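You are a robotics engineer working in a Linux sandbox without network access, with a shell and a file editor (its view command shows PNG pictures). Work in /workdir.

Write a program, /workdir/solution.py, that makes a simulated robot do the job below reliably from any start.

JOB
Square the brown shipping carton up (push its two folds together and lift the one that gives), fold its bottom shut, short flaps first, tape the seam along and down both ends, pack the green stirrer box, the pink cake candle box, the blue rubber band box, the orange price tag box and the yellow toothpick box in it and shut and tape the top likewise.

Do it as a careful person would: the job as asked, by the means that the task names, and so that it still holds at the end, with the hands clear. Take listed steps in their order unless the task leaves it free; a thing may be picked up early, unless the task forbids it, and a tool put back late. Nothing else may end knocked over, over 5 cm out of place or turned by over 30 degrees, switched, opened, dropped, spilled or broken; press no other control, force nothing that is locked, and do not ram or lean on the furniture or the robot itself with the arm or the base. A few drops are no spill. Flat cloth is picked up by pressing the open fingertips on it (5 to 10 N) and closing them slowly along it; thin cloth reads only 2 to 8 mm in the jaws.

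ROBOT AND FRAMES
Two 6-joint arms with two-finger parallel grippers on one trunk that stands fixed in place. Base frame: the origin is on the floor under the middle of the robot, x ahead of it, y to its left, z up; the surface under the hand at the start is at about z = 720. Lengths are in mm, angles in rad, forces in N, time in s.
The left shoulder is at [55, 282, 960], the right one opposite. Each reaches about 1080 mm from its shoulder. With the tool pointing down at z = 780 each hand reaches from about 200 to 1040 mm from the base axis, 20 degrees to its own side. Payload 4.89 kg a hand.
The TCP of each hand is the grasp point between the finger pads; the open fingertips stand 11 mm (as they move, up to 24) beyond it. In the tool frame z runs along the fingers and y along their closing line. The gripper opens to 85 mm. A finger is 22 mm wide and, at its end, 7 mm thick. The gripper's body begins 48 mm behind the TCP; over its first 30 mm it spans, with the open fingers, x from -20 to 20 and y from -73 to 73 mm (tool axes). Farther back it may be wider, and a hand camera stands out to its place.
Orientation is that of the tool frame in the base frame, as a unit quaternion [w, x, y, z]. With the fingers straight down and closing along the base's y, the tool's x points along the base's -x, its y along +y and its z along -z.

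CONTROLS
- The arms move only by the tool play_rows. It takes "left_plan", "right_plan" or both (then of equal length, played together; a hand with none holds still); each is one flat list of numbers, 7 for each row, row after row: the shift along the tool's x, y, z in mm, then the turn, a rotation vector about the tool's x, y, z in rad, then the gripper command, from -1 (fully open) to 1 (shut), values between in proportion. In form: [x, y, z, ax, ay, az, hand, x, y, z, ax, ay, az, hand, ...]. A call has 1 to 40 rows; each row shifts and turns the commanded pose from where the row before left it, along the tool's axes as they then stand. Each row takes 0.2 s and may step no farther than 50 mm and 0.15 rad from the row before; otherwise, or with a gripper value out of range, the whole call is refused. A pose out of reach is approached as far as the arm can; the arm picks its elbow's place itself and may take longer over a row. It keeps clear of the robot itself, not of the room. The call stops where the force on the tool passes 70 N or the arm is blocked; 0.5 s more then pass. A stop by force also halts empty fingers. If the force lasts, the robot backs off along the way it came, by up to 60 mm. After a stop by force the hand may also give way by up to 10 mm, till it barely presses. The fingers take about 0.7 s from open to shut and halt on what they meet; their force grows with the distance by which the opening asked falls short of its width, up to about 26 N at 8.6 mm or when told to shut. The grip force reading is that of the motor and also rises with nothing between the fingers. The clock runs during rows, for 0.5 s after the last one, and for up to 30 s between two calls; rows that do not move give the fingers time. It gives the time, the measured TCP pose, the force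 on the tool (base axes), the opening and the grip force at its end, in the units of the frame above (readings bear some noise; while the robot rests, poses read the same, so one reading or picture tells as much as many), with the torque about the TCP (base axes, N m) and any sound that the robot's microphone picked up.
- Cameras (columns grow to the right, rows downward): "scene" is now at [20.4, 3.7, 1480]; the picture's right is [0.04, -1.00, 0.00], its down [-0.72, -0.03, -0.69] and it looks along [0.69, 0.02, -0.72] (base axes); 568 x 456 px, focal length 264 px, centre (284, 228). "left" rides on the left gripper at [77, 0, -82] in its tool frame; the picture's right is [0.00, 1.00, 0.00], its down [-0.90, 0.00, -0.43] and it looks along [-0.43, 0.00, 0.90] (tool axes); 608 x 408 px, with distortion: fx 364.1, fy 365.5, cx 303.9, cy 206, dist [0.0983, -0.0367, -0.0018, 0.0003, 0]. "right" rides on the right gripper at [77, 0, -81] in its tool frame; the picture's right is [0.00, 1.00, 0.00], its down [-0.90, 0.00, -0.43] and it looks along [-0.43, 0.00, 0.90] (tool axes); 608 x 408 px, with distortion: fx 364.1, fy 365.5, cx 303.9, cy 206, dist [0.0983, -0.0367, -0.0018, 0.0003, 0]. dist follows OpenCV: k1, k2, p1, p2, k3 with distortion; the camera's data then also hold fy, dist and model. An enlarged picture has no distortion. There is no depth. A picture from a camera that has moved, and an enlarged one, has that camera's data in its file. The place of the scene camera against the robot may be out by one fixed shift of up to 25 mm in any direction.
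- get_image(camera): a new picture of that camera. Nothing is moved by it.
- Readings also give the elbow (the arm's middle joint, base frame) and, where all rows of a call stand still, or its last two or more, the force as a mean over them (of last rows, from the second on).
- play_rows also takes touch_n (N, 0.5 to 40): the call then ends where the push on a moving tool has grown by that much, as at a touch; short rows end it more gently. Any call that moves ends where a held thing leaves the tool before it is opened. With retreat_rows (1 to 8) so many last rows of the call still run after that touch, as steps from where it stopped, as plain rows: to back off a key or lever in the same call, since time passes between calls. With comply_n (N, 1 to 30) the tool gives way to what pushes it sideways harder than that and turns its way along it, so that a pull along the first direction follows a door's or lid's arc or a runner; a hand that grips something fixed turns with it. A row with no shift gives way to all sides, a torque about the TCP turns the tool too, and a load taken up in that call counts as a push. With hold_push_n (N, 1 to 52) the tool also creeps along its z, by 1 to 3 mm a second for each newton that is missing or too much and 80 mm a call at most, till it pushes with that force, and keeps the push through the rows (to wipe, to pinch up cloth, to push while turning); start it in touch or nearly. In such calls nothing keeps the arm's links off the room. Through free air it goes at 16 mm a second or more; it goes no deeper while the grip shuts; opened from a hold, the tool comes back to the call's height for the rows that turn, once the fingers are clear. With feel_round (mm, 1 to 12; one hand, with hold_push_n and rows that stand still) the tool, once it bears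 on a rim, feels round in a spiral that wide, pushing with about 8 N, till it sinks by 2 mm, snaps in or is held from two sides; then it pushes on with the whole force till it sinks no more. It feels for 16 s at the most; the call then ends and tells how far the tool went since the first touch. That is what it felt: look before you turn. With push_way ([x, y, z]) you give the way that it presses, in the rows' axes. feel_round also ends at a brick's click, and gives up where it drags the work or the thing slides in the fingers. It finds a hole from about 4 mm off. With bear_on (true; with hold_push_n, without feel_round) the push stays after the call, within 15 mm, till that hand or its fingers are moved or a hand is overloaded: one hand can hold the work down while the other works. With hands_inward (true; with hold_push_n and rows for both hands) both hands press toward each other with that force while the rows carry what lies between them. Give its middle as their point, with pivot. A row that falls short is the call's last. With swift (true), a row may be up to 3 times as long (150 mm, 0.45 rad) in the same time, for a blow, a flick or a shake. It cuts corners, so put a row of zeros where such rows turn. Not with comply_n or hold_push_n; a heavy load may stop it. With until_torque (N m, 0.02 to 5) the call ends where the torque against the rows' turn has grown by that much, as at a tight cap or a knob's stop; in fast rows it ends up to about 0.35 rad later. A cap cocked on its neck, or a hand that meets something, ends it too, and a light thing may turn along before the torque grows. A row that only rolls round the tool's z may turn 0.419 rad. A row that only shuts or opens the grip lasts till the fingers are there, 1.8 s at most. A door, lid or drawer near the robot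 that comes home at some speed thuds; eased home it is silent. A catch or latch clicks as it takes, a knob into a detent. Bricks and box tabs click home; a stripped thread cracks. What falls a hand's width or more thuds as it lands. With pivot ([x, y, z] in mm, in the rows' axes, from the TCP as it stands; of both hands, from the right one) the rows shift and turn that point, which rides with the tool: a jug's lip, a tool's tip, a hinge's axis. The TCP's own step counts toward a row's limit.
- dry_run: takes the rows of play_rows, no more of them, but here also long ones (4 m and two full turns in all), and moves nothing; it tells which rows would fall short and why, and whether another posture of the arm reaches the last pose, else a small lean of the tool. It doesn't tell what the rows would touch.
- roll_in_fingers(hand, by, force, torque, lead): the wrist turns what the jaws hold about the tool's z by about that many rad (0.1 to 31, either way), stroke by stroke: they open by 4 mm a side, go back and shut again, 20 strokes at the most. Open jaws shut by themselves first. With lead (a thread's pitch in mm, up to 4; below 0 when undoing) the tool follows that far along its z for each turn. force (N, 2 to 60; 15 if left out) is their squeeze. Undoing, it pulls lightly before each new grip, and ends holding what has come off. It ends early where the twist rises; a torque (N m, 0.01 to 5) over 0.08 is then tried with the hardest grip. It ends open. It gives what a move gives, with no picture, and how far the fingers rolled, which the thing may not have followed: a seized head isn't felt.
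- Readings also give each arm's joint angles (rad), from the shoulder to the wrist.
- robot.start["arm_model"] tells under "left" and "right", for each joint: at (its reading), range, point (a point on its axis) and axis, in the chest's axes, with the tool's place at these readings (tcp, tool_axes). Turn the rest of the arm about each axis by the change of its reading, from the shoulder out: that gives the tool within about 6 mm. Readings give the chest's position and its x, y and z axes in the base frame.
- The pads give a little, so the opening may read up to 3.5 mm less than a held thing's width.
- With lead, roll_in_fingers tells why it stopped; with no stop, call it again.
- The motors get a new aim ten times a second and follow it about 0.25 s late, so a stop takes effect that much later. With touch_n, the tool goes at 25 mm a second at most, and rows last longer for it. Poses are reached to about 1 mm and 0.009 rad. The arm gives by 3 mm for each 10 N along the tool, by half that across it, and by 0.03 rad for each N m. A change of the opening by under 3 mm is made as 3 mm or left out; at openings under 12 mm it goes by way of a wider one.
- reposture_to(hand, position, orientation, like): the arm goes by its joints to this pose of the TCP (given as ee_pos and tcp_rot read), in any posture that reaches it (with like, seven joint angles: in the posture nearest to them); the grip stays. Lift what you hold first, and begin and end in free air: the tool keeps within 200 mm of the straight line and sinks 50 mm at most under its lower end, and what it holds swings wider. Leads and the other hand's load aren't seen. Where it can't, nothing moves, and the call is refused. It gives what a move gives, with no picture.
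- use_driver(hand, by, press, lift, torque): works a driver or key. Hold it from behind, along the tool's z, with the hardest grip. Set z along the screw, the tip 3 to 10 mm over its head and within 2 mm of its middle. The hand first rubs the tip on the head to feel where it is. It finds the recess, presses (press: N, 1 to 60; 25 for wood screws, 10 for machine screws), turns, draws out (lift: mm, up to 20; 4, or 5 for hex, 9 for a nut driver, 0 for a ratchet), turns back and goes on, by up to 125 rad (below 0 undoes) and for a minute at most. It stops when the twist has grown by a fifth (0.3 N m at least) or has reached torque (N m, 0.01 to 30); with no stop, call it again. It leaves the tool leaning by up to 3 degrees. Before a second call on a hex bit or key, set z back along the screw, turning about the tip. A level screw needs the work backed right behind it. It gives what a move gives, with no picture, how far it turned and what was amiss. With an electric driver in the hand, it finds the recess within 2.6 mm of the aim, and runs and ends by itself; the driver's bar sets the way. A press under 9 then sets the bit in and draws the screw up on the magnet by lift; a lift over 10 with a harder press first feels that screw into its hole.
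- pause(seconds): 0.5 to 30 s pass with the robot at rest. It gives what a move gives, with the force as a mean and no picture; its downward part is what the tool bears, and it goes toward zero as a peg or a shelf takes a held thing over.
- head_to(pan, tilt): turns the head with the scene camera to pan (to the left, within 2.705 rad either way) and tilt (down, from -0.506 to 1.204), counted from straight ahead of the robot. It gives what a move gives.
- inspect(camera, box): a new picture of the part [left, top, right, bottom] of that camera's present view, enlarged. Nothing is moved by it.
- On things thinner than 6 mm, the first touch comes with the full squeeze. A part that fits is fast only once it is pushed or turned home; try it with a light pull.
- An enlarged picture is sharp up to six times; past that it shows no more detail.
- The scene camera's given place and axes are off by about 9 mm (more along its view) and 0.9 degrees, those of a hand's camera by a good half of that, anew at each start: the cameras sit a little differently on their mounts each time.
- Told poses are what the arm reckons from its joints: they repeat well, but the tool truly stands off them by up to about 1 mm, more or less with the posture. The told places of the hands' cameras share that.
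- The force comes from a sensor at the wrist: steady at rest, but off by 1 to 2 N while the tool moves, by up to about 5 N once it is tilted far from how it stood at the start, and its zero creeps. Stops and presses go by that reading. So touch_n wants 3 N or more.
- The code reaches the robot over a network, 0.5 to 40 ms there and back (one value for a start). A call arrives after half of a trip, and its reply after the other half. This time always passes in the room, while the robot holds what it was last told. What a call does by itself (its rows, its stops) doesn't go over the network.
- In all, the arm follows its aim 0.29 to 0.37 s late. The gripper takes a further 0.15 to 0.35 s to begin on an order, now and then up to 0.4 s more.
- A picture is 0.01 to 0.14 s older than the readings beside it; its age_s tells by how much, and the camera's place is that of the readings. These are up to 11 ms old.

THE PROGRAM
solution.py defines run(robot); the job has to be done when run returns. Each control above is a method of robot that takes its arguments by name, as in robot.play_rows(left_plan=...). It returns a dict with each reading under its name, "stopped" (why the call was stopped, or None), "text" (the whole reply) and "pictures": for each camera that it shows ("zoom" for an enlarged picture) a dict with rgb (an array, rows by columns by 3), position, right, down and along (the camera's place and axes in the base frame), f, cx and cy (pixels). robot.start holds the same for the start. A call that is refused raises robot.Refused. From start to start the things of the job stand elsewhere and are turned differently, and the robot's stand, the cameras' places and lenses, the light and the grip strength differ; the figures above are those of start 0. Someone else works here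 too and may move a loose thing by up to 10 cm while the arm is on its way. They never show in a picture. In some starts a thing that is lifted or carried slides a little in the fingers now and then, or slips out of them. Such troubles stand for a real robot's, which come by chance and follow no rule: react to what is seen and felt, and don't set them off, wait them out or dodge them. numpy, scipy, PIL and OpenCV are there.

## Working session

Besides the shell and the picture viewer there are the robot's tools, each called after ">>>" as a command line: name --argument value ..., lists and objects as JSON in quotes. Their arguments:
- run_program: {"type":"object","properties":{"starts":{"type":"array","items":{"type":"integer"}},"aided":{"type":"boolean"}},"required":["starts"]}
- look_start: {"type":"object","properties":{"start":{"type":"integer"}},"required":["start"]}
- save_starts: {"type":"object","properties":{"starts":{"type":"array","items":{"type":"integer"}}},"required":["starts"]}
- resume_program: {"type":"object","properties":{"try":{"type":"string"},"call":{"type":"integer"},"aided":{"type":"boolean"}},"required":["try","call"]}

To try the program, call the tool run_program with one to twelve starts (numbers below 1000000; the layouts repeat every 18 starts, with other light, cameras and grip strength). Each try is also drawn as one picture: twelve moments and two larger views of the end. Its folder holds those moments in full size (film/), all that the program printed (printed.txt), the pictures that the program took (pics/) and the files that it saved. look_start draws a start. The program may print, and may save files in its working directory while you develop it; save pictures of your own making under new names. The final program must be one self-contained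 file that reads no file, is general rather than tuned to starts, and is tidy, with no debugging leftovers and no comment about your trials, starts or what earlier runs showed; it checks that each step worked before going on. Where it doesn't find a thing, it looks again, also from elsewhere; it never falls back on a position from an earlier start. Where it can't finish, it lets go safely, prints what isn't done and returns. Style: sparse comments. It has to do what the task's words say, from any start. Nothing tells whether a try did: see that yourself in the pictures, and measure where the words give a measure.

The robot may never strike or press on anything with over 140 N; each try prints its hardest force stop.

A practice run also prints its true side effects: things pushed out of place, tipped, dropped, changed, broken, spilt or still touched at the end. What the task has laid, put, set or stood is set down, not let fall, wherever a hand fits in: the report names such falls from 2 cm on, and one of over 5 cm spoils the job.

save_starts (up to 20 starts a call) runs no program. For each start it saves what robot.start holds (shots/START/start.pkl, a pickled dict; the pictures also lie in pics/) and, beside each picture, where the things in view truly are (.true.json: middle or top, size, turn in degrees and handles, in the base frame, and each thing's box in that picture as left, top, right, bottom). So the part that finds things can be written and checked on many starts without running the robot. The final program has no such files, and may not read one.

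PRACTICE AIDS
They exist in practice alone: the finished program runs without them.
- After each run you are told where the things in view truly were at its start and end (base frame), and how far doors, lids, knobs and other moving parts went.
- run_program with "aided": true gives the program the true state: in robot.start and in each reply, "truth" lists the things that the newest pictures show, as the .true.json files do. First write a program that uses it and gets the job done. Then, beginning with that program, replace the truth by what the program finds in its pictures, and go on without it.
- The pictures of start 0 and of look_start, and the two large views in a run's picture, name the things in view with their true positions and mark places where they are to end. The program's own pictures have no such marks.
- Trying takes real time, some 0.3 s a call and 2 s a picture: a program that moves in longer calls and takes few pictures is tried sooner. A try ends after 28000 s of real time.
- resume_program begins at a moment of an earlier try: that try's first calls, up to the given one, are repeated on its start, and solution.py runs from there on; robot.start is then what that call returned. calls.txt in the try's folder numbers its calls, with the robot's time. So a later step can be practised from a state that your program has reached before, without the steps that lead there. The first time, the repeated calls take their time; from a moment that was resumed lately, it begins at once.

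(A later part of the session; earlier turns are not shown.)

>>> run_program --starts '[8001,8002,8003,8004,8005,8006,8007,8008]' --aided true

```text
start 8001: the program ran to its end; ended at 55 s after 79 calls; force stops 0; side effects: none; picture: runs/077_start8001/film.png
truly, at the start (base frame, mm): brown shipping carton middle [774.0, 13.0, 722.0], turned -83.0 degrees; green stirrer box middle [713.0, 224.0, 747.0], turned -96.0 degrees; brown shipping carton inside top [730.0, 7.0, 793.0], turned -83.0 degrees; pink cake candle box middle [810.0, 222.0, 745.0], turned -86.0 degrees; blue rubber band box middle [827.0, -320.0, 749.0], turned -97.0 degrees; orange price tag box middle [897.0, 172.0, 746.0], turned 52.0 degrees; yellow toothpick box middle [737.0, -314.0, 747.0], turned -91.0 degrees; short goods board middle [785.0, -317.0, 726.0], turned -94.0 degrees; brown shipping carton right bottom flap middle [715.0, -171.0, 724.0], turned to -0.0 degrees (shut 90.0, open 0.0); brown shipping carton back bottom flap middle [706.0, -137.0, 731.0], turned to 0.0 degrees (shut 90.0, open 0.0); brown shipping carton back wall middle [792.0, -126.0, 731.0], turned to 178.0 degrees (shut 90.0, open 0.0); brown shipping carton back top flap middle [878.0, -115.0, 731.0], turned to 0.0 degrees (shut 90.0, open 0.0); red tape gun middle [860.0, -490.0, 749.0], turned 15.0 degrees; brown shipping carton front bottom flap middle [689.0, 2.0, 722.0], turned to 0.0 degrees (shut 90.0, open 0.0); brown shipping carton left bottom flap middle [688.0, 37.0, 728.0], turned to 0.0 degrees (shut 90.0, open 0.0); brown shipping carton left wall middle [770.0, 48.0, 728.0], turned to 2.0 degrees (shut 90.0, open 0.0)
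truly, at the end (base frame, mm): brown shipping carton middle [774.0, 13.0, 722.0], turned -83.0 degrees; green stirrer box middle [713.0, 224.0, 747.0], turned -96.0 degrees; brown shipping carton inside top [730.0, 7.0, 793.0], turned -83.0 degrees; pink cake candle box middle [810.0, 222.0, 745.0], turned -86.0 degrees; blue rubber band box middle [827.0, -320.0, 749.0], turned -97.0 degrees; orange price tag box middle [897.0, 172.0, 746.0], turned 52.0 degrees; yellow toothpick box middle [737.0, -314.0, 747.0], turned -91.0 degrees; short goods board middle [785.0, -317.0, 726.0], turned -94.0 degrees; red tape gun middle [865.0, -504.0, 749.0], turned -1.0 degrees; brown shipping carton right wall middle [796.0, -161.0, 724.0], turned to 2.0 degrees (shut 90.0, open 0.0); brown shipping carton right top flap middle [878.0, -150.0, 724.0], turned to -0.0 degrees (shut 90.0, open 0.0); brown shipping carton right bottom flap middle [715.0, -171.0, 724.0], turned to -0.0 degrees (shut 90.0, open 0.0); brown shipping carton back wall middle [792.0, -126.0, 731.0], turned to 178.0 degrees (shut 90.0, open 0.0); brown shipping carton back top flap middle [878.0, -115.0, 731.0], turned to 0.0 degrees (shut 90.0, open 0.0); brown shipping carton back bottom flap middle [706.0, -137.0, 731.0], turned to 0.0 degrees (shut 90.0, open 0.0); long goods board middle [850.0, 222.0, 730.0], turned -90.0 degrees
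truly, parts that move: brown shipping carton right bottom flap turns from 90 (shut) to 0 (open) degrees: -0 at the start, -0 to -0 on the way, -0 at the end; brown shipping carton back bottom flap turns from 90 (shut) to 0 (open) degrees: 0 at the start, 0 to 0 on the way, 0 at the end; brown shipping carton back wall turns from 90 (shut) to 0 (open) degrees: 178 at the start, 178 to 178 on the way, 178 at the end; brown shipping carton back top flap turns from 90 (shut) to 0 (open) degrees: 0 at the start, 0 to 0 on the way, 0 at the end; brown shipping carton front bottom flap turns from 90 (shut) to 0 (open) degrees: 0 at the start, 0 to 0 on the way, 0 at the end; brown shipping carton left bottom flap turns from 90 (shut) to 0 (open) degrees: 0 at the start, 0 to 0 on the way, 0 at the end; brown shipping carton left wall turns from 90 (shut) to 0 (open) degrees: 2 at the start, 2 to 2 on the way, 2 at the end; brown shipping carton left top flap turns from 90 (shut) to 0 (open) degrees: 0 at the start, 0 to 0 on the way, 0 at the end
no way

start 8002: the program ran to its end; ended at 49 s after 37 calls; force stops 0; side effects: tape gun is still touched; picture: runs/077_start8002/film.png
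truly, at the start (base frame, mm): brown shipping carton middle [731.0, 14.0, 722.0], turned -99.0 degrees; green stirrer box middle [626.0, 227.0, 747.0], turned -93.0 degrees; brown shipping carton inside top [687.0, 21.0, 793.0], turned -99.0 degrees; pink cake candle box middle [711.0, 225.0, 745.0], turned -87.0 degrees; blue rubber band box middle [735.0, -312.0, 749.0], turned -92.0 degrees; orange price tag box middle [793.0, 223.0, 746.0], turned -94.0 degrees; yellow toothpick box middle [645.0, -313.0, 747.0], turned -86.0 degrees; long goods board middle [751.0, 224.0, 730.0], turned -91.0 degrees; rubber ball middle [876.0, 221.0, 754.0], turned -91.0 degrees; brown shipping carton back bottom flap middle [624.0, -111.0, 731.0], turned to 0.0 degrees (shut 90.0, open 0.0); brown shipping carton left bottom flap middle [655.0, 62.0, 728.0], turned to 0.0 degrees (shut 90.0, open 0.0); brown shipping carton left wall middle [736.0, 49.0, 728.0], turned to 2.0 degrees (shut 90.0, open 0.0); brown shipping carton back wall middle [709.0, -124.0, 731.0], turned to 178.0 degrees (shut 90.0, open 0.0); short goods board middle [693.0, -313.0, 726.0], turned -89.0 degrees; brown shipping carton front bottom flap middle [645.0, 28.0, 722.0], turned to 0.0 degrees (shut 90.0, open 0.0); brown shipping carton left top flap middle [818.0, 36.0, 728.0], turned to 0.0 degrees (shut 90.0, open 0.0)
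truly, at the end (base frame, mm): brown shipping carton middle [731.0, 14.0, 722.0], turned -99.0 degrees; green stirrer box middle [626.0, 227.0, 747.0], turned -93.0 degrees; brown shipping carton inside top [687.0, 21.0, 793.0], turned -99.0 degrees; pink cake candle box middle [711.0, 225.0, 745.0], turned -87.0 degrees; blue rubber band box middle [735.0, -312.0, 749.0], turned -92.0 degrees; orange price tag box middle [793.0, 223.0, 746.0], turned -94.0 degrees; yellow toothpick box middle [645.0, -313.0, 747.0], turned -86.0 degrees; red tape gun middle [804.0, -281.0, 1041.0], turned 34.0 degrees; short goods board middle [693.0, -313.0, 726.0], turned -89.0 degrees; brown shipping carton back top flap middle [794.0, -138.0, 731.0], turned to 0.0 degrees (shut 90.0, open 0.0); brown shipping carton back wall middle [709.0, -124.0, 731.0], turned to 178.0 degrees (shut 90.0, open 0.0); brown shipping carton right bottom flap middle [622.0, -146.0, 724.0], turned to -0.0 degrees (shut 90.0, open 0.0); brown shipping carton back bottom flap middle [624.0, -111.0, 731.0], turned to 0.0 degrees (shut 90.0, open 0.0); long goods board middle [751.0, 224.0, 730.0], turned -91.0 degrees; rubber ball middle [876.0, 221.0, 754.0], turned -91.0 degrees
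truly, parts that move: brown shipping carton back bottom flap turns from 90 (shut) to 0 (open) degrees: 0 at the start, 0 to 0 on the way, 0 at the end; brown shipping carton left bottom flap turns from 90 (shut) to 0 (open) degrees: 0 at the start, 0 to 0 on the way, 0 at the end; brown shipping carton left wall turns from 90 (shut) to 0 (open) degrees: 2 at the start, 2 to 2 on the way, 2 at the end; brown shipping carton back wall turns from 90 (shut) to 0 (open) degrees: 178 at the start, 178 to 178 on the way, 178 at the end; brown shipping carton front bottom flap turns from 90 (shut) to 0 (open) degrees: 0 at the start, 0 to 0 on the way, 0 at the end; brown shipping carton left top flap turns from 90 (shut) to 0 (open) degrees: 0 at the start, 0 to 0 on the way, 0 at the end; brown shipping carton right bottom flap turns from 90 (shut) to 0 (open) degrees: -0 at the start, -0 to -0 on the way, -0 at the end; brown shipping carton right wall turns from 90 (shut) to 0 (open) degrees: 2 at the start, 2 to 2 on the way, 2 at the end
n
    try: MAIN(Spy(robot))
         ~~~~^^^^^^^^^^^^
  File "solution.py", line 1745, in MAIN
    a.move(right=way); a.grip('right',OPEN); a.rest(1); job.put_back=None
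    ~~~~~~^^^^^^^^^^^
  File "solution.py", line 173, in move
    raise Trouble(why)
<run_path>.Trouble: stopped in row 4 (right hand): the arm was blocked (forearm on something outside); the commanded pose is now the measured one

start 8003: the program ran to its end; ended at 49 s after 37 calls; force stops 0; side effects: tape gun is still touched; picture: runs/077_start8003/film.png
truly, at the start (base frame, mm): green stirrer box middle [672.0, 233.0, 747.0], turned -99.0 degrees; brown shipping carton inside top [735.0, 2.0, 793.0], turned -90.0 degrees; pink cake candle box middle [756.0, 223.0, 745.0], turned -93.0 degrees; blue rubber band box middle [810.0, -313.0, 749.0], turned -100.0 degrees; orange price tag box middle [861.0, 296.0, 744.0], turned -93.0 degrees; yellow toothpick box middle [721.0, -302.0, 747.0], turned -94.0 degrees; short goods board middle [768.0, -308.0, 726.0], turned -97.0 degrees; brown shipping carton right bottom flap middle [698.0, -173.0, 724.0], turned to -0.0 degrees (shut 90.0, open 0.0); brown shipping carton right wall middle [780.0, -173.0, 724.0], turned to 2.0 degrees (shut 90.0, open 0.0); brown shipping carton back bottom flap middle [694.0, -138.0, 731.0], turned to 0.0 degrees (shut 90.0, open 0.0); brown shipping carton back wall middle [780.0, -138.0, 731.0], turned to 178.0 degrees (shut 90.0, open 0.0); brown shipping carton right top flap middle [862.0, -173.0, 724.0], turned to -0.0 degrees (shut 90.0, open 0.0); red tape gun middle [808.0, -478.0, 749.0], turned 11.0 degrees; brown shipping carton back top flap middle [866.0, -138.0, 731.0], turned to 0.0 degrees (shut 90.0, open 0.0); lid front flap middle [431.0, 642.0, 644.0], turned to 16.5 degrees (shut 74.0, open 0.0); lid front flap middle [432.0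, 640.0, 639.0], turned to 9.6 degrees (shut 74.0, open 0.0)
truly, at the end (base frame, mm): brown shipping carton middle [780.0, 2.0, 722.0], turned -90.0 degrees; green stirrer box middle [672.0, 233.0, 747.0], turned -99.0 degrees; brown shipping carton inside top [735.0, 2.0, 793.0], turned -90.0 degrees; pink cake candle box middle [756.0, 223.0, 745.0], turned -93.0 degrees; blue rubber band box middle [810.0, -313.0, 749.0], turned -100.0 degrees; orange price tag box middle [861.0, 296.0, 744.0], turned -93.0 degrees; yellow toothpick box middle [721.0, -302.0, 747.0], turned -94.0 degrees; red tape gun middle [797.0, -294.0, 1022.0], turned 51.0 degrees; short goods board middle [768.0, -308.0, 726.0], turned -97.0 degrees; brown shipping carton right wall middle [780.0, -173.0, 724.0], turned to 2.0 degrees (shut 90.0, open 0.0); brown shipping carton right bottom flap middle [698.0, -173.0, 724.0], turned to -0.0 degrees (shut 90.0, open 0.0); brown shipping carton right top flap middle [862.0, -173.0, 724.0], turned to -0.0 degrees (shut 90.0, open 0.0); brown shipping carton back wall middle [780.0, -138.0, 731.0], turned to 178.0 degrees (shut 90.0, open 0.0); brown shipping carton back bottom flap middle [694.0, -138.0, 731.0], turned to 0.0 degrees (shut 90.0, open 0.0); brown shipping carton back top flap middle [866.0, -138.0, 731.0], turned to 0.0 degrees (shut 90.0, open 0.0); long goods board middle [796.0, 218.0, 730.0], turned -97.0 degrees
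truly, parts that move: brown shipping carton right bottom flap turns from 90 (shut) to 0 (open) degrees: -0 at the start, -0 to -0 on the way, -0 at the end; brown shipping carton right wall turns from 90 (shut) to 0 (open) degrees: 2 at the start, 2 to 2 on the way, 2 at the end; brown shipping carton back bottom flap turns from 90 (shut) to 0 (open) degrees: 0 at the start, 0 to 0 on the way, 0 at the end; brown shipping carton back wall turns from 90 (shut) to 0 (open) degrees: 178 at the start, 178 to 178 on the way, 178 at the end; brown shipping carton right top flap turns from 90 (shut) to 0 (open) degrees: -0 at the start, -0 to -0 on the way, -0 at the end; brown shipping carton back top flap turns from 90 (shut) to 0 (open) degrees: 0 at the start, 0 to 0 on the way, 0 at the end; lid front flap turns from 74 (shut) to 0 (open) degrees: 16.5 at the start, 16.5 to 16.5 on the way, 16.5 at the end; lid front flap turns from 74 (shut) to 0 (open) degrees: 9.6 at the start, 9.6 to 9.6 on the way, 9.6 at the end
n
    try: MAIN(Spy(robot))
         ~~~~^^^^^^^^^^^^
  File "solution.py", line 1745, in MAIN
    a.move(right=way); a.grip('right',OPEN); a.rest(1); job.put_back=None
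    ~~~~~~^^^^^^^^^^^
  File "solution.py", line 173, in move
    raise Trouble(why)
<run_path>.Trouble: stopped in row 3 (right hand): the arm was blocked (forearm on something outside); the commanded pose is now the measured one

start 8004: the program ran to its end; ended at 48 s after 37 calls; force stops 0; side effects: goods right is still touched; tape gun is still touched; picture: runs/077_start8004/film.png
truly, at the start (base frame, mm): brown shipping carton middle [795.0, 8.0, 722.0], turned -72.0 degrees; green stirrer box middle [708.0, 220.0, 747.0], turned 69.0 degrees; brown shipping carton inside top [752.0, -5.0, 793.0], turned -72.0 degrees; pink cake candle box middle [810.0, 222.0, 745.0], turned -86.0 degrees; blue rubber band box middle [845.0, -316.0, 749.0], turned -91.0 degrees; orange price tag box middle [898.0, 199.0, 746.0], turned 126.0 degrees; yellow toothpick box middle [755.0, -320.0, 747.0], turned -85.0 degrees; brown shipping carton back bottom flap middle [755.0, -151.0, 731.0], turned to 0.0 degrees (shut 90.0, open 0.0); brown shipping carton right bottom flap middle [769.0, -184.0, 724.0], turned to -0.0 degrees (shut 90.0, open 0.0); short goods board middle [803.0, -318.0, 726.0], turned -88.0 degrees; long goods board middle [850.0, 222.0, 730.0], turned -90.0 degrees; brown shipping carton left bottom flap middle [706.0, 17.0, 728.0], turned to 0.0 degrees (shut 90.0, open 0.0); brown shipping carton left wall middle [784.0, 42.0, 728.0], turned to 2.0 degrees (shut 90.0, open 0.0); brown shipping carton back wall middle [837.0, -125.0, 731.0], turned to 178.0 degrees (shut 90.0, open 0.0); brown shipping carton front bottom flap middle [713.0, -18.0, 722.0], turned to 0.0 degrees (shut 90.0, open 0.0); brown shipping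 carton left top flap middle [863.0, 67.0, 728.0], turned to 0.0 degrees (shut 90.0, open 0.0)
truly, at the end (base frame, mm): brown shipping carton middle [795.0, 8.0, 722.0], turned -72.0 degrees; green stirrer box middle [708.0, 220.0, 747.0], turned 69.0 degrees; brown shipping carton inside top [752.0, -5.0, 793.0], turned -72.0 degrees; pink cake candle box middle [810.0, 222.0, 745.0], turned -86.0 degrees; blue rubber band box middle [846.0, -316.0, 749.0], turned -90.0 degrees; orange price tag box middle [898.0, 199.0, 746.0], turned 126.0 degrees; yellow toothpick box middle [785.0, -331.0, 747.0], turned -83.0 degrees; red tape gun middle [927.0, -256.0, 1001.0], turned -32.0 degrees; brown shipping carton back wall middle [837.0, -125.0, 731.0], turned to 178.0 degrees (shut 90.0, open 0.0); short goods board middle [804.0, -318.0, 726.0], turned -87.0 degrees; brown shipping carton right bottom flap middle [769.0, -184.0, 724.0], turned to -0.0 degrees (shut 90.0, open 0.0); brown shipping carton back top flap middle [919.0, -99.0, 731.0], turned to 0.0 degrees (shut 90.0, open 0.0); brown shipping carton back bottom flap middle [755.0, -151.0, 731.0], turned to 0.0 degrees (shut 90.0, open 0.0); shipping carton leaflet middle [1131.0, -95.0, 853.0], turned -99.0 degrees; brown shipping carton front top flap middle [877.0, 34.0, 722.0], turned to 0.0 degrees (shut 90.0, open 0.0); brown shipping carton front bottom flap middle [713.0, -18.0, 722.0], turned to 0.0 degrees (shut 90.0, open 0.0)
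truly, parts that move: brown shipping carton back bottom flap turns from 90 (shut) to 0 (open) degrees: 0 at the start, 0 to 0 on the way, 0 at the end; brown shipping carton right bottom flap turns from 90 (shut) to 0 (open) degrees: -0 at the start, -0 to -0 on the way, -0 at the end; brown shipping carton left bottom flap turns from 90 (shut) to 0 (open) degrees: 0 at the start, 0 to 0 on the way, 0 at the end; brown shipping carton left wall turns from 90 (shut) to 0 (open) degrees: 2 at the start, 2 to 2 on the way, 2 at the end; brown shipping carton back wall turns from 90 (shut) to 0 (open) degrees: 178 at the start, 178 to 178 on the way, 178 at the end; brown shipping carton front bottom flap turns from 90 (shut) to 0 (open) degrees: 0 at the start, 0 to 0 on the way, 0 at the end; brown shipping carton left top flap turns from 90 (shut) to 0 (open) degrees: 0 at the start, 0 to 0 on the way, 0 at the end; brown shipping carton front top flap turns from 90 (shut) to 0 (open) degrees: 0 at the start, 0 to 0 on the way, 0 at the end
n
    try: MAIN(Spy(robot))
         ~~~~^^^^^^^^^^^^
  File "solution.py", line 1745, in MAIN
    a.move(right=way); a.grip('right',OPEN); a.rest(1); job.put_back=None
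    ~~~~~~^^^^^^^^^^^
  File "solution.py", line 173, in move
    raise Trouble(why)
<run_path>.Trouble: stopped in row 3 (right hand): the arm was blocked (forearm on something outside); the commanded pose is now the measured one

start 8005: the program ran to its end; ended at 57 s after 79 calls; force stops 0; side effects: none; picture: runs/077_start8005/film.png
truly, at the start (base frame, mm): brown shipping carton middle [792.0, 17.0, 722.0], turned -99.0 degrees; green stirrer box middle [725.0, 222.0, 747.0], turned -92.0 degrees; brown shipping carton inside top [748.0, 24.0, 793.0], turned -99.0 degrees; pink cake candle box middle [810.0, 222.0, 745.0], turned -86.0 degrees; blue rubber band box middle [840.0, -330.0, 749.0], turned -95.0 degrees; orange price tag box middle [897.0, 265.0, 746.0], turned -80.0 degrees; yellow toothpick box middle [750.0, -327.0, 747.0], turned -89.0 degrees; brown shipping carton right bottom flap middle [682.0, -142.0, 724.0], turned to -0.0 degrees (shut 90.0, open 0.0); brown shipping carton back bottom flap middle [684.0, -107.0, 731.0], turned to 0.0 degrees (shut 90.0, open 0.0); short goods board middle [798.0, -329.0, 726.0], turned -92.0 degrees; brown shipping carton right wall middle [763.0, -156.0, 724.0], turned to 2.0 degrees (shut 90.0, open 0.0); brown shipping carton back wall middle [769.0, -121.0, 731.0], turned to 178.0 degrees (shut 90.0, open 0.0); brown shipping carton right top flap middle [845.0, -169.0, 724.0], turned to -0.0 degrees (shut 90.0, open 0.0); brown shipping carton left bottom flap middle [716.0, 65.0, 728.0], turned to 0.0 degrees (shut 90.0, open 0.0); long goods board middle [850.0, 222.0, 730.0], turned -90.0 degrees; brown shipping carton back top flap middle [854.0, -135.0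, 731.0], turned to 0.0 degrees (shut 90.0, open 0.0)
truly, at the end (base frame, mm): brown shipping carton middle [792.0, 17.0, 722.0], turned -99.0 degrees; green stirrer box middle [725.0, 222.0, 747.0], turned -92.0 degrees; brown shipping carton inside top [748.0, 24.0, 793.0], turned -99.0 degrees; pink cake candle box middle [810.0, 222.0, 745.0], turned -86.0 degrees; blue rubber band box middle [840.0, -330.0, 749.0], turned -95.0 degrees; orange price tag box middle [897.0, 265.0, 746.0], turned -80.0 degrees; yellow toothpick box middle [750.0, -327.0, 747.0], turned -89.0 degrees; short goods board middle [798.0, -329.0, 726.0], turned -92.0 degrees; red tape gun middle [852.0, -495.0, 749.0], turned -7.0 degrees; brown shipping carton right top flap middle [845.0, -169.0, 724.0], turned to -0.0 degrees (shut 90.0, open 0.0); brown shipping carton right wall middle [763.0, -156.0, 724.0], turned to 2.0 degrees (shut 90.0, open 0.0); brown shipping carton back top flap middle [854.0, -135.0, 731.0], turned to 0.0 degrees (shut 90.0, open 0.0); brown shipping carton back wall middle [769.0, -121.0, 731.0], turned to 178.0 degrees (shut 90.0, open 0.0); brown shipping carton right bottom flap middle [682.0, -142.0, 724.0], turned to -0.0 degrees (shut 90.0, open 0.0); brown shipping carton back bottom flap middle [684.0, -107.0, 731.0], turned to 0.0 degrees (shut 90.0, open 0.0); brown shipping carton front top flap middle [877.0, 3.0, 722.0], turned to 0.0 degrees (shut 90.0, open 0.0)
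truly, parts that move: brown shipping carton right bottom flap turns from 90 (shut) to 0 (open) degrees: -0 at the start, -0 to -0 on the way, -0 at the end; brown shipping carton back bottom flap turns from 90 (shut) to 0 (open) degrees: 0 at the start, 0 to 0 on the way, 0 at the end; brown shipping carton right wall turns from 90 (shut) to 0 (open) degrees: 2 at the start, 2 to 2 on the way, 2 at the end; brown shipping carton back wall turns from 90 (shut) to 0 (open) degrees: 178 at the start, 178 to 178 on the way, 178 at the end; brown shipping carton right top flap turns from 90 (shut) to 0 (open) degrees: -0 at the start, -0 to -0 on the way, -0 at the end; brown shipping carton left bottom flap turns from 90 (shut) to 0 (open) degrees: 0 at the start, 0 to 0 on the way, 0 at the end; brown shipping carton back top flap turns from 90 (shut) to 0 (open) degrees: 0 at the start, 0 to 0 on the way, 0 at the end; brown shipping carton left wall turns from 90 (shut) to 0 (open) degrees: 2 at the start, 2 to 2 on the way, 2 at the end
no way

start 8006: the program ran to its end; ended at 48 s after 36 calls; force stops 0; side effects: tape gun is still touched; picture: runs/077_start8006/film.png
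truly, at the start (base frame, mm): brown shipping carton middle [769.0, 6.0, 722.0], turned -93.0 degrees; green stirrer box middle [611.0, 241.0, 747.0], turned -76.0 degrees; brown shipping carton inside top [725.0, 9.0, 793.0], turned -93.0 degrees; pink cake candle box middle [710.0, 222.0, 745.0], turned -86.0 degrees; blue rubber band box middle [759.0, -325.0, 749.0], turned -99.0 degrees; orange price tag box middle [792.0, 222.0, 746.0], turned -93.0 degrees; yellow toothpick box middle [670.0, -315.0, 747.0], turned -93.0 degrees; brown shipping carton back bottom flap middle [675.0, -129.0, 731.0], turned to 0.0 degrees (shut 90.0, open 0.0); brown shipping carton back wall middle [761.0, -134.0, 731.0], turned to 178.0 degrees (shut 90.0, open 0.0); long goods board middle [750.0, 222.0, 730.0], turned -90.0 degrees; short goods board middle [717.0, -320.0, 726.0], turned -96.0 degrees; brown shipping carton front bottom flap middle [683.0, 11.0, 722.0], turned to 0.0 degrees (shut 90.0, open 0.0); brown shipping carton left bottom flap middle [689.0, 46.0, 728.0], turned to 0.0 degrees (shut 90.0, open 0.0); brown shipping carton back top flap middle [847.0, -138.0, 731.0], turned to 0.0 degrees (shut 90.0, open 0.0); rubber ball middle [875.0, 222.0, 754.0], turned -90.0 degrees; brown shipping carton left wall middle [771.0, 41.0, 728.0], turned to 2.0 degrees (shut 90.0, open 0.0)
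truly, at the end (base frame, mm): brown shipping carton middle [769.0, 6.0, 722.0], turned -93.0 degrees; green stirrer box middle [611.0, 241.0, 747.0], turned -76.0 degrees; brown shipping carton inside top [724.0, 9.0, 793.0], turned -93.0 degrees; pink cake candle box middle [710.0, 222.0, 745.0], turned -86.0 degrees; blue rubber band box middle [763.0, -325.0, 749.0], turned -100.0 degrees; orange price tag box middle [792.0, 222.0, 746.0], turned -93.0 degrees; yellow toothpick box middle [680.0, -321.0, 747.0], turned -93.0 degrees; red tape gun middle [786.0, -233.0, 1003.0], turned -53.0 degrees; brown shipping carton back wall middle [761.0, -134.0, 731.0], turned to 178.0 degrees (shut 90.0, open 0.0); brown shipping carton back top flap middle [848.0, -138.0, 731.0], turned to 0.0 degrees (shut 90.0, open 0.0); brown shipping carton right bottom flap middle [677.0, -164.0, 724.0], turned to -0.0 degrees (shut 90.0, open 0.0); brown shipping carton back bottom flap middle [675.0, -129.0, 730.0], turned to 0.2 degrees (shut 90.0, open 0.0); short goods board middle [722.0, -320.0, 726.0], turned -97.0 degrees; brown shipping carton front top flap middle [855.0, 1.0, 722.0], turned to 0.0 degrees (shut 90.0, open 0.0); brown shipping carton front bottom flap middle [683.0, 11.0, 722.0], turned to 0.0 degrees (shut 90.0, open 0.0); brown shipping carton left wall middle [771.0, 41.0, 728.0], turned to 2.0 degrees (shut 90.0, open 0.0)
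truly, parts that move: brown shipping carton back bottom flap turns from 90 (shut) to 0 (open) degrees: 0 at the start, 0 to 0.2 on the way, 0.2 at the end; brown shipping carton back wall turns from 90 (shut) to 0 (open) degrees: 178 at the start, 178 to 178 on the way, 178 at the end; brown shipping carton front bottom flap turns from 90 (shut) to 0 (open) degrees: 0 at the start, 0 to 0 on the way, 0 at the end; brown shipping carton left bottom flap turns from 90 (shut) to 0 (open) degrees: 0 at the start, 0 to 0 on the way, 0 at the end; brown shipping carton back top flap turns from 90 (shut) to 0 (open) degrees: 0 at the start, 0 to 0 on the way, 0 at the end; brown shipping carton left wall turns from 90 (shut) to 0 (open) degrees: 2 at the start, 2 to 2 on the way, 2 at the end; brown shipping carton right bottom flap turns from 90 (shut) to 0 (open) degrees: -0 at the start, -0 to -0 on the way, -0 at the end; brown shipping carton right wall turns from 90 (shut) to 0 (open) degrees: 2 at the start, 2 to 2 on the way, 2 at the end
n
    try: MAIN(Spy(robot))
         ~~~~^^^^^^^^^^^^
  File "solution.py", line 1745, in MAIN
    a.move(right=way); a.grip('right',OPEN); a.rest(1); job.put_back=None
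    ~~~~~~^^^^^^^^^^^
  File "solution.py", line 173, in move
    raise Trouble(why)
<run_path>.Trouble: stopped in row 3 (right hand): the arm was blocked (forearm on something outside); the commanded pose is now the measured one

start 8007: the program ran to its end; ended at 48 s after 47 calls; force stops 0; side effects: tape gun is still touched; picture: runs/077_start8007/film.png
truly, at the start (base frame, mm): brown shipping carton middle [762.0, -97.0, 722.0], turned -96.0 degrees; green stirrer box middle [609.0, 152.0, 747.0], turned -104.0 degrees; brown shipping carton inside top [718.0, -93.0, 793.0], turned -96.0 degrees; pink cake candle box middle [707.0, 113.0, 745.0], turned -88.0 degrees; blue rubber band box middle [745.0, -402.0, 749.0], turned -95.0 degrees; orange price tag box middle [789.0, 110.0, 746.0], turned -95.0 degrees; yellow toothpick box middle [655.0, -398.0, 747.0], turned -89.0 degrees; short goods board middle [703.0, -401.0, 726.0], turned -92.0 degrees; brown shipping carton right bottom flap middle [663.0, -263.0, 724.0], turned to -0.0 degrees (shut 90.0, open 0.0); brown shipping carton back bottom flap middle [662.0, -228.0, 731.0], turned to 0.0 degrees (shut 90.0, open 0.0); brown shipping carton right wall middle [745.0, -272.0, 724.0], turned to 2.0 degrees (shut 90.0, open 0.0); brown shipping carton back wall middle [748.0, -237.0, 731.0], turned to 178.0 degrees (shut 90.0, open 0.0); long goods board middle [747.0, 112.0, 730.0], turned -92.0 degrees; red tape gun middle [760.0, -573.0, 749.0], turned 10.0 degrees; brown shipping carton right top flap middle [827.0, -280.0, 724.0], turned to -0.0 degrees (shut 90.0, open 0.0); brown shipping carton back top flap middle [834.0, -245.0, 731.0], turned to 0.0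 degrees (shut 90.0, open 0.0)
truly, at the end (base frame, mm): brown shipping carton middle [762.0, -97.0, 722.0], turned -96.0 degrees; green stirrer box middle [609.0, 152.0, 747.0], turned -104.0 degrees; brown shipping carton inside top [718.0, -93.0, 793.0], turned -96.0 degrees; pink cake candle box middle [707.0, 113.0, 745.0], turned -88.0 degrees; blue rubber band box middle [745.0, -402.0, 749.0], turned -95.0 degrees; orange price tag box middle [789.0, 110.0, 746.0], turned -95.0 degrees; yellow toothpick box middle [655.0, -398.0, 747.0], turned -89.0 degrees; red tape gun middle [739.0, -335.0, 1040.0], turned 64.0 degrees; short goods board middle [703.0, -401.0, 726.0], turned -92.0 degrees; brown shipping carton right bottom flap middle [663.0, -263.0, 724.0], turned to -0.0 degrees (shut 90.0, open 0.0); brown shipping carton back wall middle [748.0, -237.0, 731.0], turned to 178.0 degrees (shut 90.0, open 0.0); brown shipping carton back bottom flap middle [662.0, -228.0, 731.0], turned to 0.0 degrees (shut 90.0, open 0.0); brown shipping carton back top flap middle [834.0, -245.0, 731.0], turned to 0.0 degrees (shut 90.0, open 0.0); brown shipping carton front bottom flap middle [677.0, -89.0, 722.0], turned to 0.0 degrees (shut 90.0, open 0.0); brown shipping carton front top flap middle [848.0, -106.0, 722.0], turned to 0.0 degrees (shut 90.0, open 0.0); long goods board middle [747.0, 112.0, 730.0], turned -92.0 degrees
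truly, parts that move: brown shipping carton right bottom flap turns from 90 (shut) to 0 (open) degrees: -0 at the start, -0 to -0 on the way, -0 at the end; brown shipping carton back bottom flap turns from 90 (shut) to 0 (open) degrees: 0 at the start, 0 to 0 on the way, 0 at the end; brown shipping carton right wall turns from 90 (shut) to 0 (open) degrees: 2 at the start, 2 to 2 on the way, 2 at the end; brown shipping carton back wall turns from 90 (shut) to 0 (open) degrees: 178 at the start, 178 to 178 on the way, 178 at the end; brown shipping carton right top flap turns from 90 (shut) to 0 (open) degrees: -0 at the start, -0 to -0 on the way, -0 at the end; brown shipping carton back top flap turns from 90 (shut) to 0 (open) degrees: 0 at the start, 0 to 0 on the way, 0 at the end; brown shipping carton left bottom flap turns from 90 (shut) to 0 (open) degrees: 0 at the start, 0 to 0 on the way, 0 at the end; brown shipping carton left wall turns from 90 (shut) to 0 (open) degrees: 2 at the start, 2 to 2 on the way, 2 at the end
"solution.py", line 1721, in run
    try: MAIN(Spy(robot))
         ~~~~^^^^^^^^^^^^
  File "solution.py", line 1745, in MAIN
    a.move(right=way); a.grip('right',OPEN); a.rest(1); job.put_back=None
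    ~~~~~~^^^^^^^^^^^
  File "solution.py", line 173, in move
    raise Trouble(why)
<run_path>.Trouble: stopped in row 3 (right hand): the arm was blocked; the commanded pose is now the measured one

start 8008: the program ran to its end; ended at 48 s after 36 calls; force stops 0; side effects: tape gun is still touched; picture: runs/077_start8008/film.png
truly, at the start (base frame, mm): brown shipping carton middle [793.0, -46.0, 722.0], turned -89.0 degrees; green stirrer box middle [662.0, 178.0, 747.0], turned -94.0 degrees; brown shipping carton inside top [749.0, -47.0, 793.0], turned -89.0 degrees; pink cake candle box middle [747.0, 176.0, 745.0], turned -88.0 degrees; blue rubber band box middle [764.0, -378.0, 749.0], turned -95.0 degrees; orange price tag box middle [829.0, 174.0, 746.0], turned -95.0 degrees; yellow toothpick box middle [674.0, -376.0, 747.0], turned -89.0 degrees; long goods board middle [787.0, 175.0, 730.0], turned -92.0 degrees; brown shipping carton back bottom flap middle [709.0, -188.0, 731.0], turned to 0.0 degrees (shut 90.0, open 0.0); rubber ball middle [912.0, 171.0, 754.0], turned -92.0 degrees; brown shipping carton front bottom flap middle [707.0, -48.0, 722.0], turned to 0.0 degrees (shut 90.0, open 0.0); brown shipping carton left bottom flap middle [710.0, -13.0, 728.0], turned to 0.0 degrees (shut 90.0, open 0.0); short goods board middle [722.0, -377.0, 726.0], turned -92.0 degrees; brown shipping carton back wall middle [796.0, -186.0, 731.0], turned to 178.0 degrees (shut 90.0, open 0.0)
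truly, at the end (base frame, mm): brown shipping carton middle [793.0, -46.0, 722.0], turned -89.0 degrees; green stirrer box middle [662.0, 178.0, 747.0], turned -94.0 degrees; brown shipping carton inside top [749.0, -47.0, 793.0], turned -89.0 degrees; pink cake candle box middle [747.0, 176.0, 745.0], turned -88.0 degrees; blue rubber band box middle [764.0, -378.0, 749.0], turned -95.0 degrees; orange price tag box middle [829.0, 174.0, 746.0], turned -95.0 degrees; yellow toothpick box middle [674.0, -376.0, 747.0], turned -89.0 degrees; red tape gun middle [837.0, -321.0, 1043.0], turned 45.0 degrees; short goods board middle [722.0, -377.0, 726.0], turned -92.0 degrees; brown shipping carton right wall middle [796.0, -222.0, 724.0], turned to 2.0 degrees (shut 90.0, open 0.0); brown shipping carton right top flap middle [879.0, -220.0, 724.0], turned to -0.0 degrees (shut 90.0, open 0.0); brown shipping carton back wall middle [796.0, -186.0, 731.0], turned to 178.0 degrees (shut 90.0, open 0.0); brown shipping carton right bottom flap middle [714.0, -223.0, 724.0], turned to -0.0 degrees (shut 90.0, open 0.0); brown shipping carton back top flap middle [882.0, -185.0, 731.0], turned to 0.0 degrees (shut 90.0, open 0.0); brown shipping carton back bottom flap middle [709.0, -188.0, 731.0], turned to 0.0 degrees (shut 90.0, open 0.0); shipping carton leaflet middle [1078.0, -177.0, 853.0], turned -106.0 degrees
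truly, parts that move: brown shipping carton back bottom flap turns from 90 (shut) to 0 (open) degrees: 0 at the start, 0 to 0 on the way, 0 at the end; brown shipping carton front bottom flap turns from 90 (shut) to 0 (open) degrees: 0 at the start, 0 to 0 on the way, 0 at the end; brown shipping carton left bottom flap turns from 90 (shut) to 0 (open) degrees: 0 at the start, 0 to 0 on the way, 0 at the end; brown shipping carton back wall turns from 90 (shut) to 0 (open) degrees: 178 at the start, 178 to 178 on the way, 178 at the end; brown shipping carton right bottom flap turns from 90 (shut) to 0 (open) degrees: -0 at the start, -0 to -0 on the way, -0 at the end; brown shipping carton left wall turns from 90 (shut) to 0 (open) degrees: 2 at the start, 2 to 2 on the way, 2 at the end; brown shipping carton right wall turns from 90 (shut) to 0 (open) degrees: 2 at the start, 2 to 2 on the way, 2 at the end; brown shipping carton right top flap turns from 90 (shut) to 0 (open) degrees: -0 at the start, -0 to -0 on the way, -0 at the end
n
    try: MAIN(Spy(robot))
         ~~~~^^^^^^^^^^^^
  File "solution.py", line 1745, in MAIN
    a.move(right=way); a.grip('right',OPEN); a.rest(1); job.put_back=None
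    ~~~~~~^^^^^^^^^^^
  File "solution.py", line 173, in move
    raise Trouble(why)
<run_path>.Trouble: stopped in row 3 (right hand): the arm was blocked (forearm on something outside); the commanded pose is now the measured one
```

```bash
cd /workdir && ls -d runs/06[6-9]* runs/07[01]* | tr '\n' ' '; for d in runs/068* runs/069* runs/070* runs/071*; do echo "== $d"; tail -22 $d/solution.py | cut -c1-200 | grep -v "^$" | tail -12; cat $d/printed.txt | cut -c1-200| tail -4; done 2>&1 | head -90; sed -n 136,150p runs/067_start7242/calls.txt | cut -c1-160; ls runs/067_start7242/pics | head -60 | tr '\n' ' '
```

```text
runs/066_start6034 runs/067_start7021 runs/067_start7042 runs/067_start7065 runs/067_start7086 runs/067_start7105 runs/067_start7127 runs/067_start7161 runs/067_start7182 runs/067_start7203 runs/067_start7229 runs/067_start7242 runs/067_start7280 runs/068_start7242 runs/069_start7242 runs/070_start8001 runs/070_start8002 runs/070_start8003 runs/070_start8004 runs/070_start8005 runs/070_start8006 runs/070_start8007 runs/070_start8008 runs/070_start8009 runs/070_start8010 runs/070_start8011 runs/070_start8012 runs/071_start7242 == runs/068_start7242
# dev only: look at the gun in the hand after the strip, then carry it to the upright pose
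def MAIN(robot):
    a=Arms(robot); a.aim['right']=a.aim['right'][:2]+(SHUT,)
    show=lambda t: print(t, a.now['t'], a.pose('right')[0].round(1), a.gap('right'), a.now['right_finger_force'], a.force('right'), a.moment('right'))
    show('start')
    robot.get_image(camera='right'); robot.inspect(camera='scene', box=[200,60,440,300])
    print(a.now['text'])
    up=(V(560+170,-245,TABLE+420), Ry(85)@Rx(90)@GUN_AXES)
    path=a.rows({'right':[up]},45,0.14)['right']
    print(len(path))
    why=a.play({'right':path}); print(why); print(a.now['text']); show('after')
    robot.get_image(camera='right'); robot.inspect(camera='scene', box=[200,60,440,300])
    LOG.append('%.0f '%STATE['job'].arms.now['t']+' '.join(map(f,a)))
                       ~~~~~^^^^^^^
KeyError: 'job'

== runs/069_start7242
def MAIN(robot):
    job=Job.__new__(Job); STATE['job']=job; a=job.arms=Arms(robot); a.aim['right']=a.aim['right'][:2]+(SHUT,)
    show=lambda t: print(t, a.now['t'], a.pose('right')[0].round(1), a.gap('right'), a.now['right_finger_force'], a.force('right'), 100*a.moment('right'))
    show('start')
    up=(V(560+170,-245,TABLE+420), Ry(85)@Rx(90)@GUN_AXES)
    path=a.rows({'right':[up]},10,0.05)['right']
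    for i in range(0,len(path),3):
        why=a.play({'right':path[i:i+3]}); show(str(why)[:90])
        if why: print(a.now['text'][-500:]); break
    a.rest(2)
    r=robot.inspect(camera='scene', box=[200,60,440,300])
    print([t for t in things(r) if 'gun' in t['name']])
    poses={h:j.arms.pose(h) for h in HANDS} if j else None,fix=j.eyes.fix[kw['camera']].copy() if j else None))
                                                               ^^^^^^
AttributeError: 'Job' object has no attribute 'eyes'

== runs/070_start8001
    e.table(); e.hands('right')
    T=[t for t in REC[-1]['truth']+REC[-2]['truth'] if 'gun' in t['name']]
    print(T[:1])
    if T:
        c=V(*T[0]['centre'])
        for R in (Rz(-20)@DOWN, flat_side('right',15)):
            a.move(right=looking_at(c,R,400)+(OPEN,)); e.hands('right')
    raise Done
def MAIN(robot):
    try: _run(robot)
    except Done: pass
NOTES=False
dropped D 7 19 228.8
[]
== runs/070_start8002
    e.table(); e.hands('right')
    T=[t for t in REC[-1]['truth']+REC[-2]['truth'] if 'gun' in t['name']]
    print(T[:1])
    if T:
        c=V(*T[0]['centre'])
        for R in (Rz(-20)@DOWN, flat_side('right',15)):
            a.move(right=looking_at(c,R,400)+(OPEN,)); e.hands('right')
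    raise Done
def MAIN(robot):
    try: _run(robot)
    except Done: pass
NOTES=False
dropped B 3 9 170.5
[]
== runs/070_start8003
    e.table(); e.hands('right')
    T=[t for t in REC[-1]['truth']+REC[-2]['truth'] if 'gun' in t['name']]
    print(T[:1])
    if T:
        c=V(*T[0]['centre'])
        for R in (Rz(-20)@DOWN, flat_side('right',15)):
            a.move(right=looking_at(c,R,400)+(OPEN,)); e.hands('right')
    raise Done
def MAIN(robot):
    try: _run(robot)
    except Done: pass
NOTES=False
dropped A 9 15 159.7
[]
== runs/070_start8004
    e.table(); e.hands('right')
    T=[t for t in REC[-1]['truth']+REC[-2]['truth'] if 'gun' in t['name']]
    print(T[:1])
    if T:
        c=V(*T[0]['centre'])
        for R in (Rz(-20)@DOWN, flat_side('right',15)):
            a.move(right=looking_at(c,R,400)+(OPEN,)); e.hands('right')
    raise Done
def MAIN(robot):
    try: _run(robot)
136 209.7 s play_rows
137 212.3 s play_rows
138 213.6 s play_rows
139 214.4 s play_rows
140 216.5 s play_rows
141 218.3 s play_rows
142 219.2 s play_rows
143 220.0 s play_rows
144 220.0 s inspect
145 220.6 s inspect
146 224.7 s play_rows
147 225.7 s pause
148 225.7 s get_image
149 229.0 s play_rows
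150 233.4 s play_rows
000_left.json 000_left.png 000_right.json 000_right.png 000_scene.json 000_scene.png 003_scene.json 003_scene.png 005_zoom.json 005_zoom.png 006_zoom.json 006_zoom.png 007_zoom.json 007_zoom.png 011_left.json 011_left.png 012_right.json 012_right.png 015_left.json 015_left.png 016_right.json 016_right.png 020_left.json 020_left.png 021_right.json 021_right.png 022_zoom.json 022_zoom.png 024_zoom.json 024_zoom.png 026_zoom.json 026_zoom.png 027_zoom.json 027_zoom.png 034_zoom.json 034_zoom.png 035_zoom.json 035_zoom.png 038_zoom.json 038_zoom.png 039_zoom.json 039_zoom.png 069_zoom.json 069_zoom.png 081_zoom.json 081_zoom.png 108_left.json 108_left.png 109_right.json 109_right.png 112_right.json 112_right.png 116_right.json 116_right.png 126_zoom.json 126_zoom.png 146_left.json 146_left.png 172_zoom.json 172_zoom.png 
```

```bash
cd /workdir && cat dev/sight.py | sed -n 1,75p; sed -n 1,125p dev/eyes.py; cat dev/pic.py
```

```text
# ---------------------------------------------------------------- pictures

class View:
    """A picture, its camera, the correction (mm, mrad) of that camera's mount, and its white balance."""

    def __init__(self, picture, fix, gain=1.):
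        self.picture, self.fix = picture, fix
        self.rgb = rgb = np.float32(picture['rgb'] / 255 * gain)
        self.lab, self.hsv = cv2.cvtColor(rgb, cv2.COLOR_RGB2Lab), cv2.cvtColor(rgb, cv2.COLOR_RGB2HSV)
        self.warmth = np.log((rgb[..., 0] + 0.015) / (rgb[..., 2] + 0.015))
        self.size = V(*rgb.shape[1::-1])
        self.focal, self.centre = V(picture['f'], picture.get('fy', picture['f'])), V(picture['cx'], picture['cy']) - 0.5
        self.lens = V(*picture['dist']) if picture.get('dist') is not None else np.zeros(5)
        self.told = np.array([picture[k] for k in ('right', 'down', 'along')], float).T

    @property
    def eye(self):
        return self.picture['position'] + self.told @ self.fix[:3]

    @property
    def axes(self):
        return self.told @ Rotation.from_rotvec(self.fix[3:] / 1000).as_matrix()

    def project(self, points):
        x, y, z = np.moveaxis((points - self.eye) @ self.axes, -1, 0)
        x, y = x / np.maximum(z, 1), y / np.maximum(z, 1)
        k1, k2, p1, p2, k3 = self.lens
        r2 = np.minimum(x * x + y * y, 1.5)
        k = 1 + r2 * (k1 + r2 * (k2 + r2 * k3))
        bent = x * k + 2 * p1 * x * y + p2 * (r2 + 2 * x * x), y * k + p1 * (r2 + 2 * y * y) + 2 * p2 * x * y
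        return np.stack(bent, -1) * self.focal + self.centre

    def rays(self, pixels):
        flat = cv2.undistortPoints(((pixels - self.centre) / self.focal).reshape(-1, 1, 2), np.eye(3), self.lens)[:, 0]
        return np.c_[flat, np.ones(len(flat))] @ self.axes.T

    def back(self, pixels, level, axis=2):
        rays = self.rays(pixels)
        return self.eye + rays * ((level - self.eye[axis]) / rays[:, axis])[:, None]

    def inside(self, pixels, margin=2):
        return np.all((pixels > margin) & (pixels < self.size - 1 - margin), -1)

    def scale(self, point):
        """Pixels to the millimetre."""
        return self.focal[0] / ((point - self.eye) @ self.axes[:, 2])

    def mask(self, colour, glare=0.):
        hue, spread, saturation, value = COLOURS[colour]
        h, s, v = np.moveaxis(self.hsv, -1, 0)
        return np.uint8((abs(wrap(h - hue, 360)) < spread) & (s > saturation * (1 - glare)) & (v > value))

    def sample(self, image, pixels):
        grid = np.float32(pixels).reshape(len(pixels), -1, 2)
        return cv2.remap(image, grid, None, cv2.INTER_LINEAR).reshape(pixels.shape[:-1] + image.shape[2:])

    def share(self, mask, points):
        return self.sample(np.float32(mask), self.project(points)[None]).mean()

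    def blobs(self, colour, z, least):
        """Pixels of each patch of this colour that covers at least so many square millimetres at height z."""
        mask = cv2.morphologyEx(self.mask(colour), cv2.MORPH_OPEN, np.ones((2, 2), np.uint8))
        _, labels, stats, middles = cv2.connectedComponentsWithStats(cv2.dilate(mask, np.ones((5, 5), np.uint8)))
        found = []
        for i in np.argsort(-stats[:, 4]):
            if i and stats[i, 4] > 40 and self.rays(middles[i])[0, 2] < -0.1:
                pixels = np.argwhere((labels == i) & (mask > 0))[:, ::-1] - 0.5
                if len(pixels) > least * self.scale(self.back(middles[i], z)[0]) ** 2:
                    found.append(pixels)
        return found


# A shape is a list of blocks, each (middle, axes, half size).


# ---------------------------------------------------------------- finding things

def grid(xs, ys, zs):
    return np.stack(np.meshgrid(xs, ys, zs, indexing='ij'), -1).reshape(-1, 3)


def extent(view, pixels, z):
    """Middle, yaw, length and width of a patch that lies at height z."""
    (x, y), (a, b), angle = cv2.minAreaRect(np.float32(view.back(pixels, z)[:, :2]))
    return V(x, y, z), wrap(angle + 90 * (b > a)), max(a, b), min(a, b)


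class Map:
    """The table from above, as one view shows it."""
    CELL = 4.

    def __init__(self, view, z):
        self.view = view
        xs, ys = np.arange(420, 1200, self.CELL), np.arange(-760, 560, self.CELL)
        self.places = np.dstack(np.meshgrid(xs, ys, [z], indexing='ij'))

    def cover(self, *colours):
        return self.view.sample(np.float32(np.max([self.view.mask(c) for c in colours], 0)), self.view.project(self.places))

    def beyond(self, x, size, places=None):
        offsets = (self.places[..., :2] if places is None else places) - x[:2]
        return np.max(abs(offsets @ Rz(x[2])[:2, :2]) - V(*size) / 2, -1)

    def rectangle(self, cover, size, turn):
        """The x, y and yaw of the rectangle that suits the cover best."""
        n = int(np.hypot(*size) / 2 / self.CELL) + 6
        offsets, best = np.moveaxis(np.mgrid[-n:n + 1, -n:n + 1], 0, -1) * self.CELL, (-1, None)
        for yaw in range(-turn, turn + 1, 3):
            out = self.beyond(V(0, 0, yaw), size, offsets)
            body, rim, ring = out < 0, (out < 0) & (out > -16), (out > 0) & (out < 12)
            kernel = np.float32(body / body.sum() + rim / rim.sum() - ring / ring.sum())
            score = cv2.filter2D(cover, -1, kernel, borderType=cv2.BORDER_CONSTANT)
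            if score.max() > best[0]:
                best = score.max(), V(*self.places.reshape(-1, 3)[score.argmax(), :2], yaw)
        return best[1]


class Eyes:
    """Each finder returns None where the pictures do not bear it out."""

    def __init__(self, robot, arms):
        self.robot, self.arms = robot, arms
        self.fix = {camera: np.zeros(6) for camera in ('scene',) + HANDS}
        self.gain, self.seen_boards = {}, None
        robot.head_to(pan=0., tilt=0.8)
        arms.rest()
        self.whole = self.view('scene', robot.get_image(camera='scene'))

    def view(self, camera, reply):
        """A camera's first picture sets its white balance, by the grey of the table."""
        picture, = reply['pictures'].values()
        if camera not in self.gain:
            raw = View(picture, self.fix[camera])
            pixels = raw.project(grid(range(660, 1000, 8), range(-560, 340, 8), [TABLE]))
            colours = raw.sample(raw.rgb, pixels[raw.inside(pixels)][None])[0]
            grey = (colours.min(1) > 0.7 * colours.max(1)) & (colours.max(1) < 0.55)
            self.gain[camera] = TABLE_GREY / np.median(colours[grey], 0) if grey.sum() > 100 else 1.
        return View(picture, self.fix[camera], self.gain[camera])

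    def forget(self):
        for fix in self.fix.values():
            fix[:] = 0

    def hands(self, *hands):
        self.arms.rest()
        return [self.view(h, self.robot.get_image(camera=h)) for h in hands]

    def scene(self, shape, margin):
        """An enlarged picture of the shape and its surroundings."""
        pixels = self.whole.project(corners([(middle, axes, half + margin) for middle, axes, half in shape]))
        box = np.clip([pixels.min(0), pixels.max(0)], 0, self.whole.size).ravel()
        return self.view('scene', self.robot.inspect(camera='scene', box=[int(v) for v in box]))

    def table(self):
        return self.scene([block(V(800, -130, TABLE), np.eye(3), (520, 1040, 0))], 10)

    def boards(self, view):
        """Rough places of the goods boards, one on either side of the flat carton."""
        above, size = Map(view, BOARD_TOP - 3), (2 * OPEN_END, 350)
        flat = above.rectangle(above.cover('wood'), size, 45)
        cover = above.cover('wood', *GOODS) * (above.beyond(flat, size) > 3)
        beside = lambda hand: abs(above.places[..., 1] - flat[1] - SIDE[hand] * 280) < 120
        return {h: above.rectangle(np.float32(cover * beside(h)), BOARDS[h], 24) for h in HANDS}

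    def calibrate(self, sightings, rough):
        """Corrects the three cameras so that all (hand, view) pairs agree on that hand's board; returns the boards."""
        def shapes(x):
            for i, fix in enumerate(self.fix.values()):
                fix[:] = x[6 + 6 * i:12 + 6 * i]
            return {h: board_model(h)(x[3 * i:3 * i + 3]) for i, h in enumerate(HANDS)}

        def misses(x):
            shape = shapes(x)
            return np.concatenate([line.misses(shape[h]) for h, line in lines])

        prior = x = np.r_[rough['left'], rough['right'], np.zeros(18)]
        spread = np.r_[[50, 50, 10] * 2, 15, 15, 20, [12] * 3, ([4, 4, 7] + [7] * 3) * 2]
        lines = [(h, Silhouette(view, board_model(h)(search(board_model(h), rough[h], [view], 60, 5))).snap(16))
                 for h, view in sightings]
        for kind, span in ((Silhouette, 10), (Silhouette, 4), (Outline, 1.5), (Outline, 1.5), (Outline, 1.5)):
            x = solve(misses, x, prior, spread)
            shape = shapes(x)
            lines = [(h, kind(view, shape[h]).snap(span)) for h, view in sightings]
        shares = V(*[line.found(shape[h]) / max(20, line.asked) for h, line in lines])
        log('calibrated', x, 100 * shares)
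        if shares.min() > 0.45 and shares.mean() > 0.68 and np.all(abs(x - prior) < 5 * spread):
            self.seen_boards = {h: Frame((*x[3 * i:3 * i + 2], BOARD_TOP), x[3 * i + 2]) for i, h in enumerate(HANDS)}
            return self.seen_boards

    def floor(self, point):
        on_board = any(np.all(2 * abs(board.local(point)[:2]) < BOARDS[h]) for h, board in self.seen_boards.items())
        return BOARD_TOP if on_board else TABLE

    def front_edge(self, view, behind):
        """Where the table's wooden rim lies, this side of the given x."""
        above = Map(view, TABLE)
        xs, ys = above.places[:, 0, 0], above.places[0, :, 1]
        rim = (above.cover('rim')[:, abs(ys + 130) < 400].mean(1) > 0.75) & (xs < behind)
exec(open('/workdir/dev/vt.py').read())
from PIL import Image
def P(d,n):
    f=glob.glob('/workdir/runs/%s/pics/%03d_*.png'%(d,n))[0]
    j=json.load(open(f[:-4]+'.json')); j=j.get('camera',j)
    j['rgb']=np.array(Image.open(f).convert('RGB'))
    for k in ('position','right','down','along'): j[k]=np.array(j[k])
    return j
```

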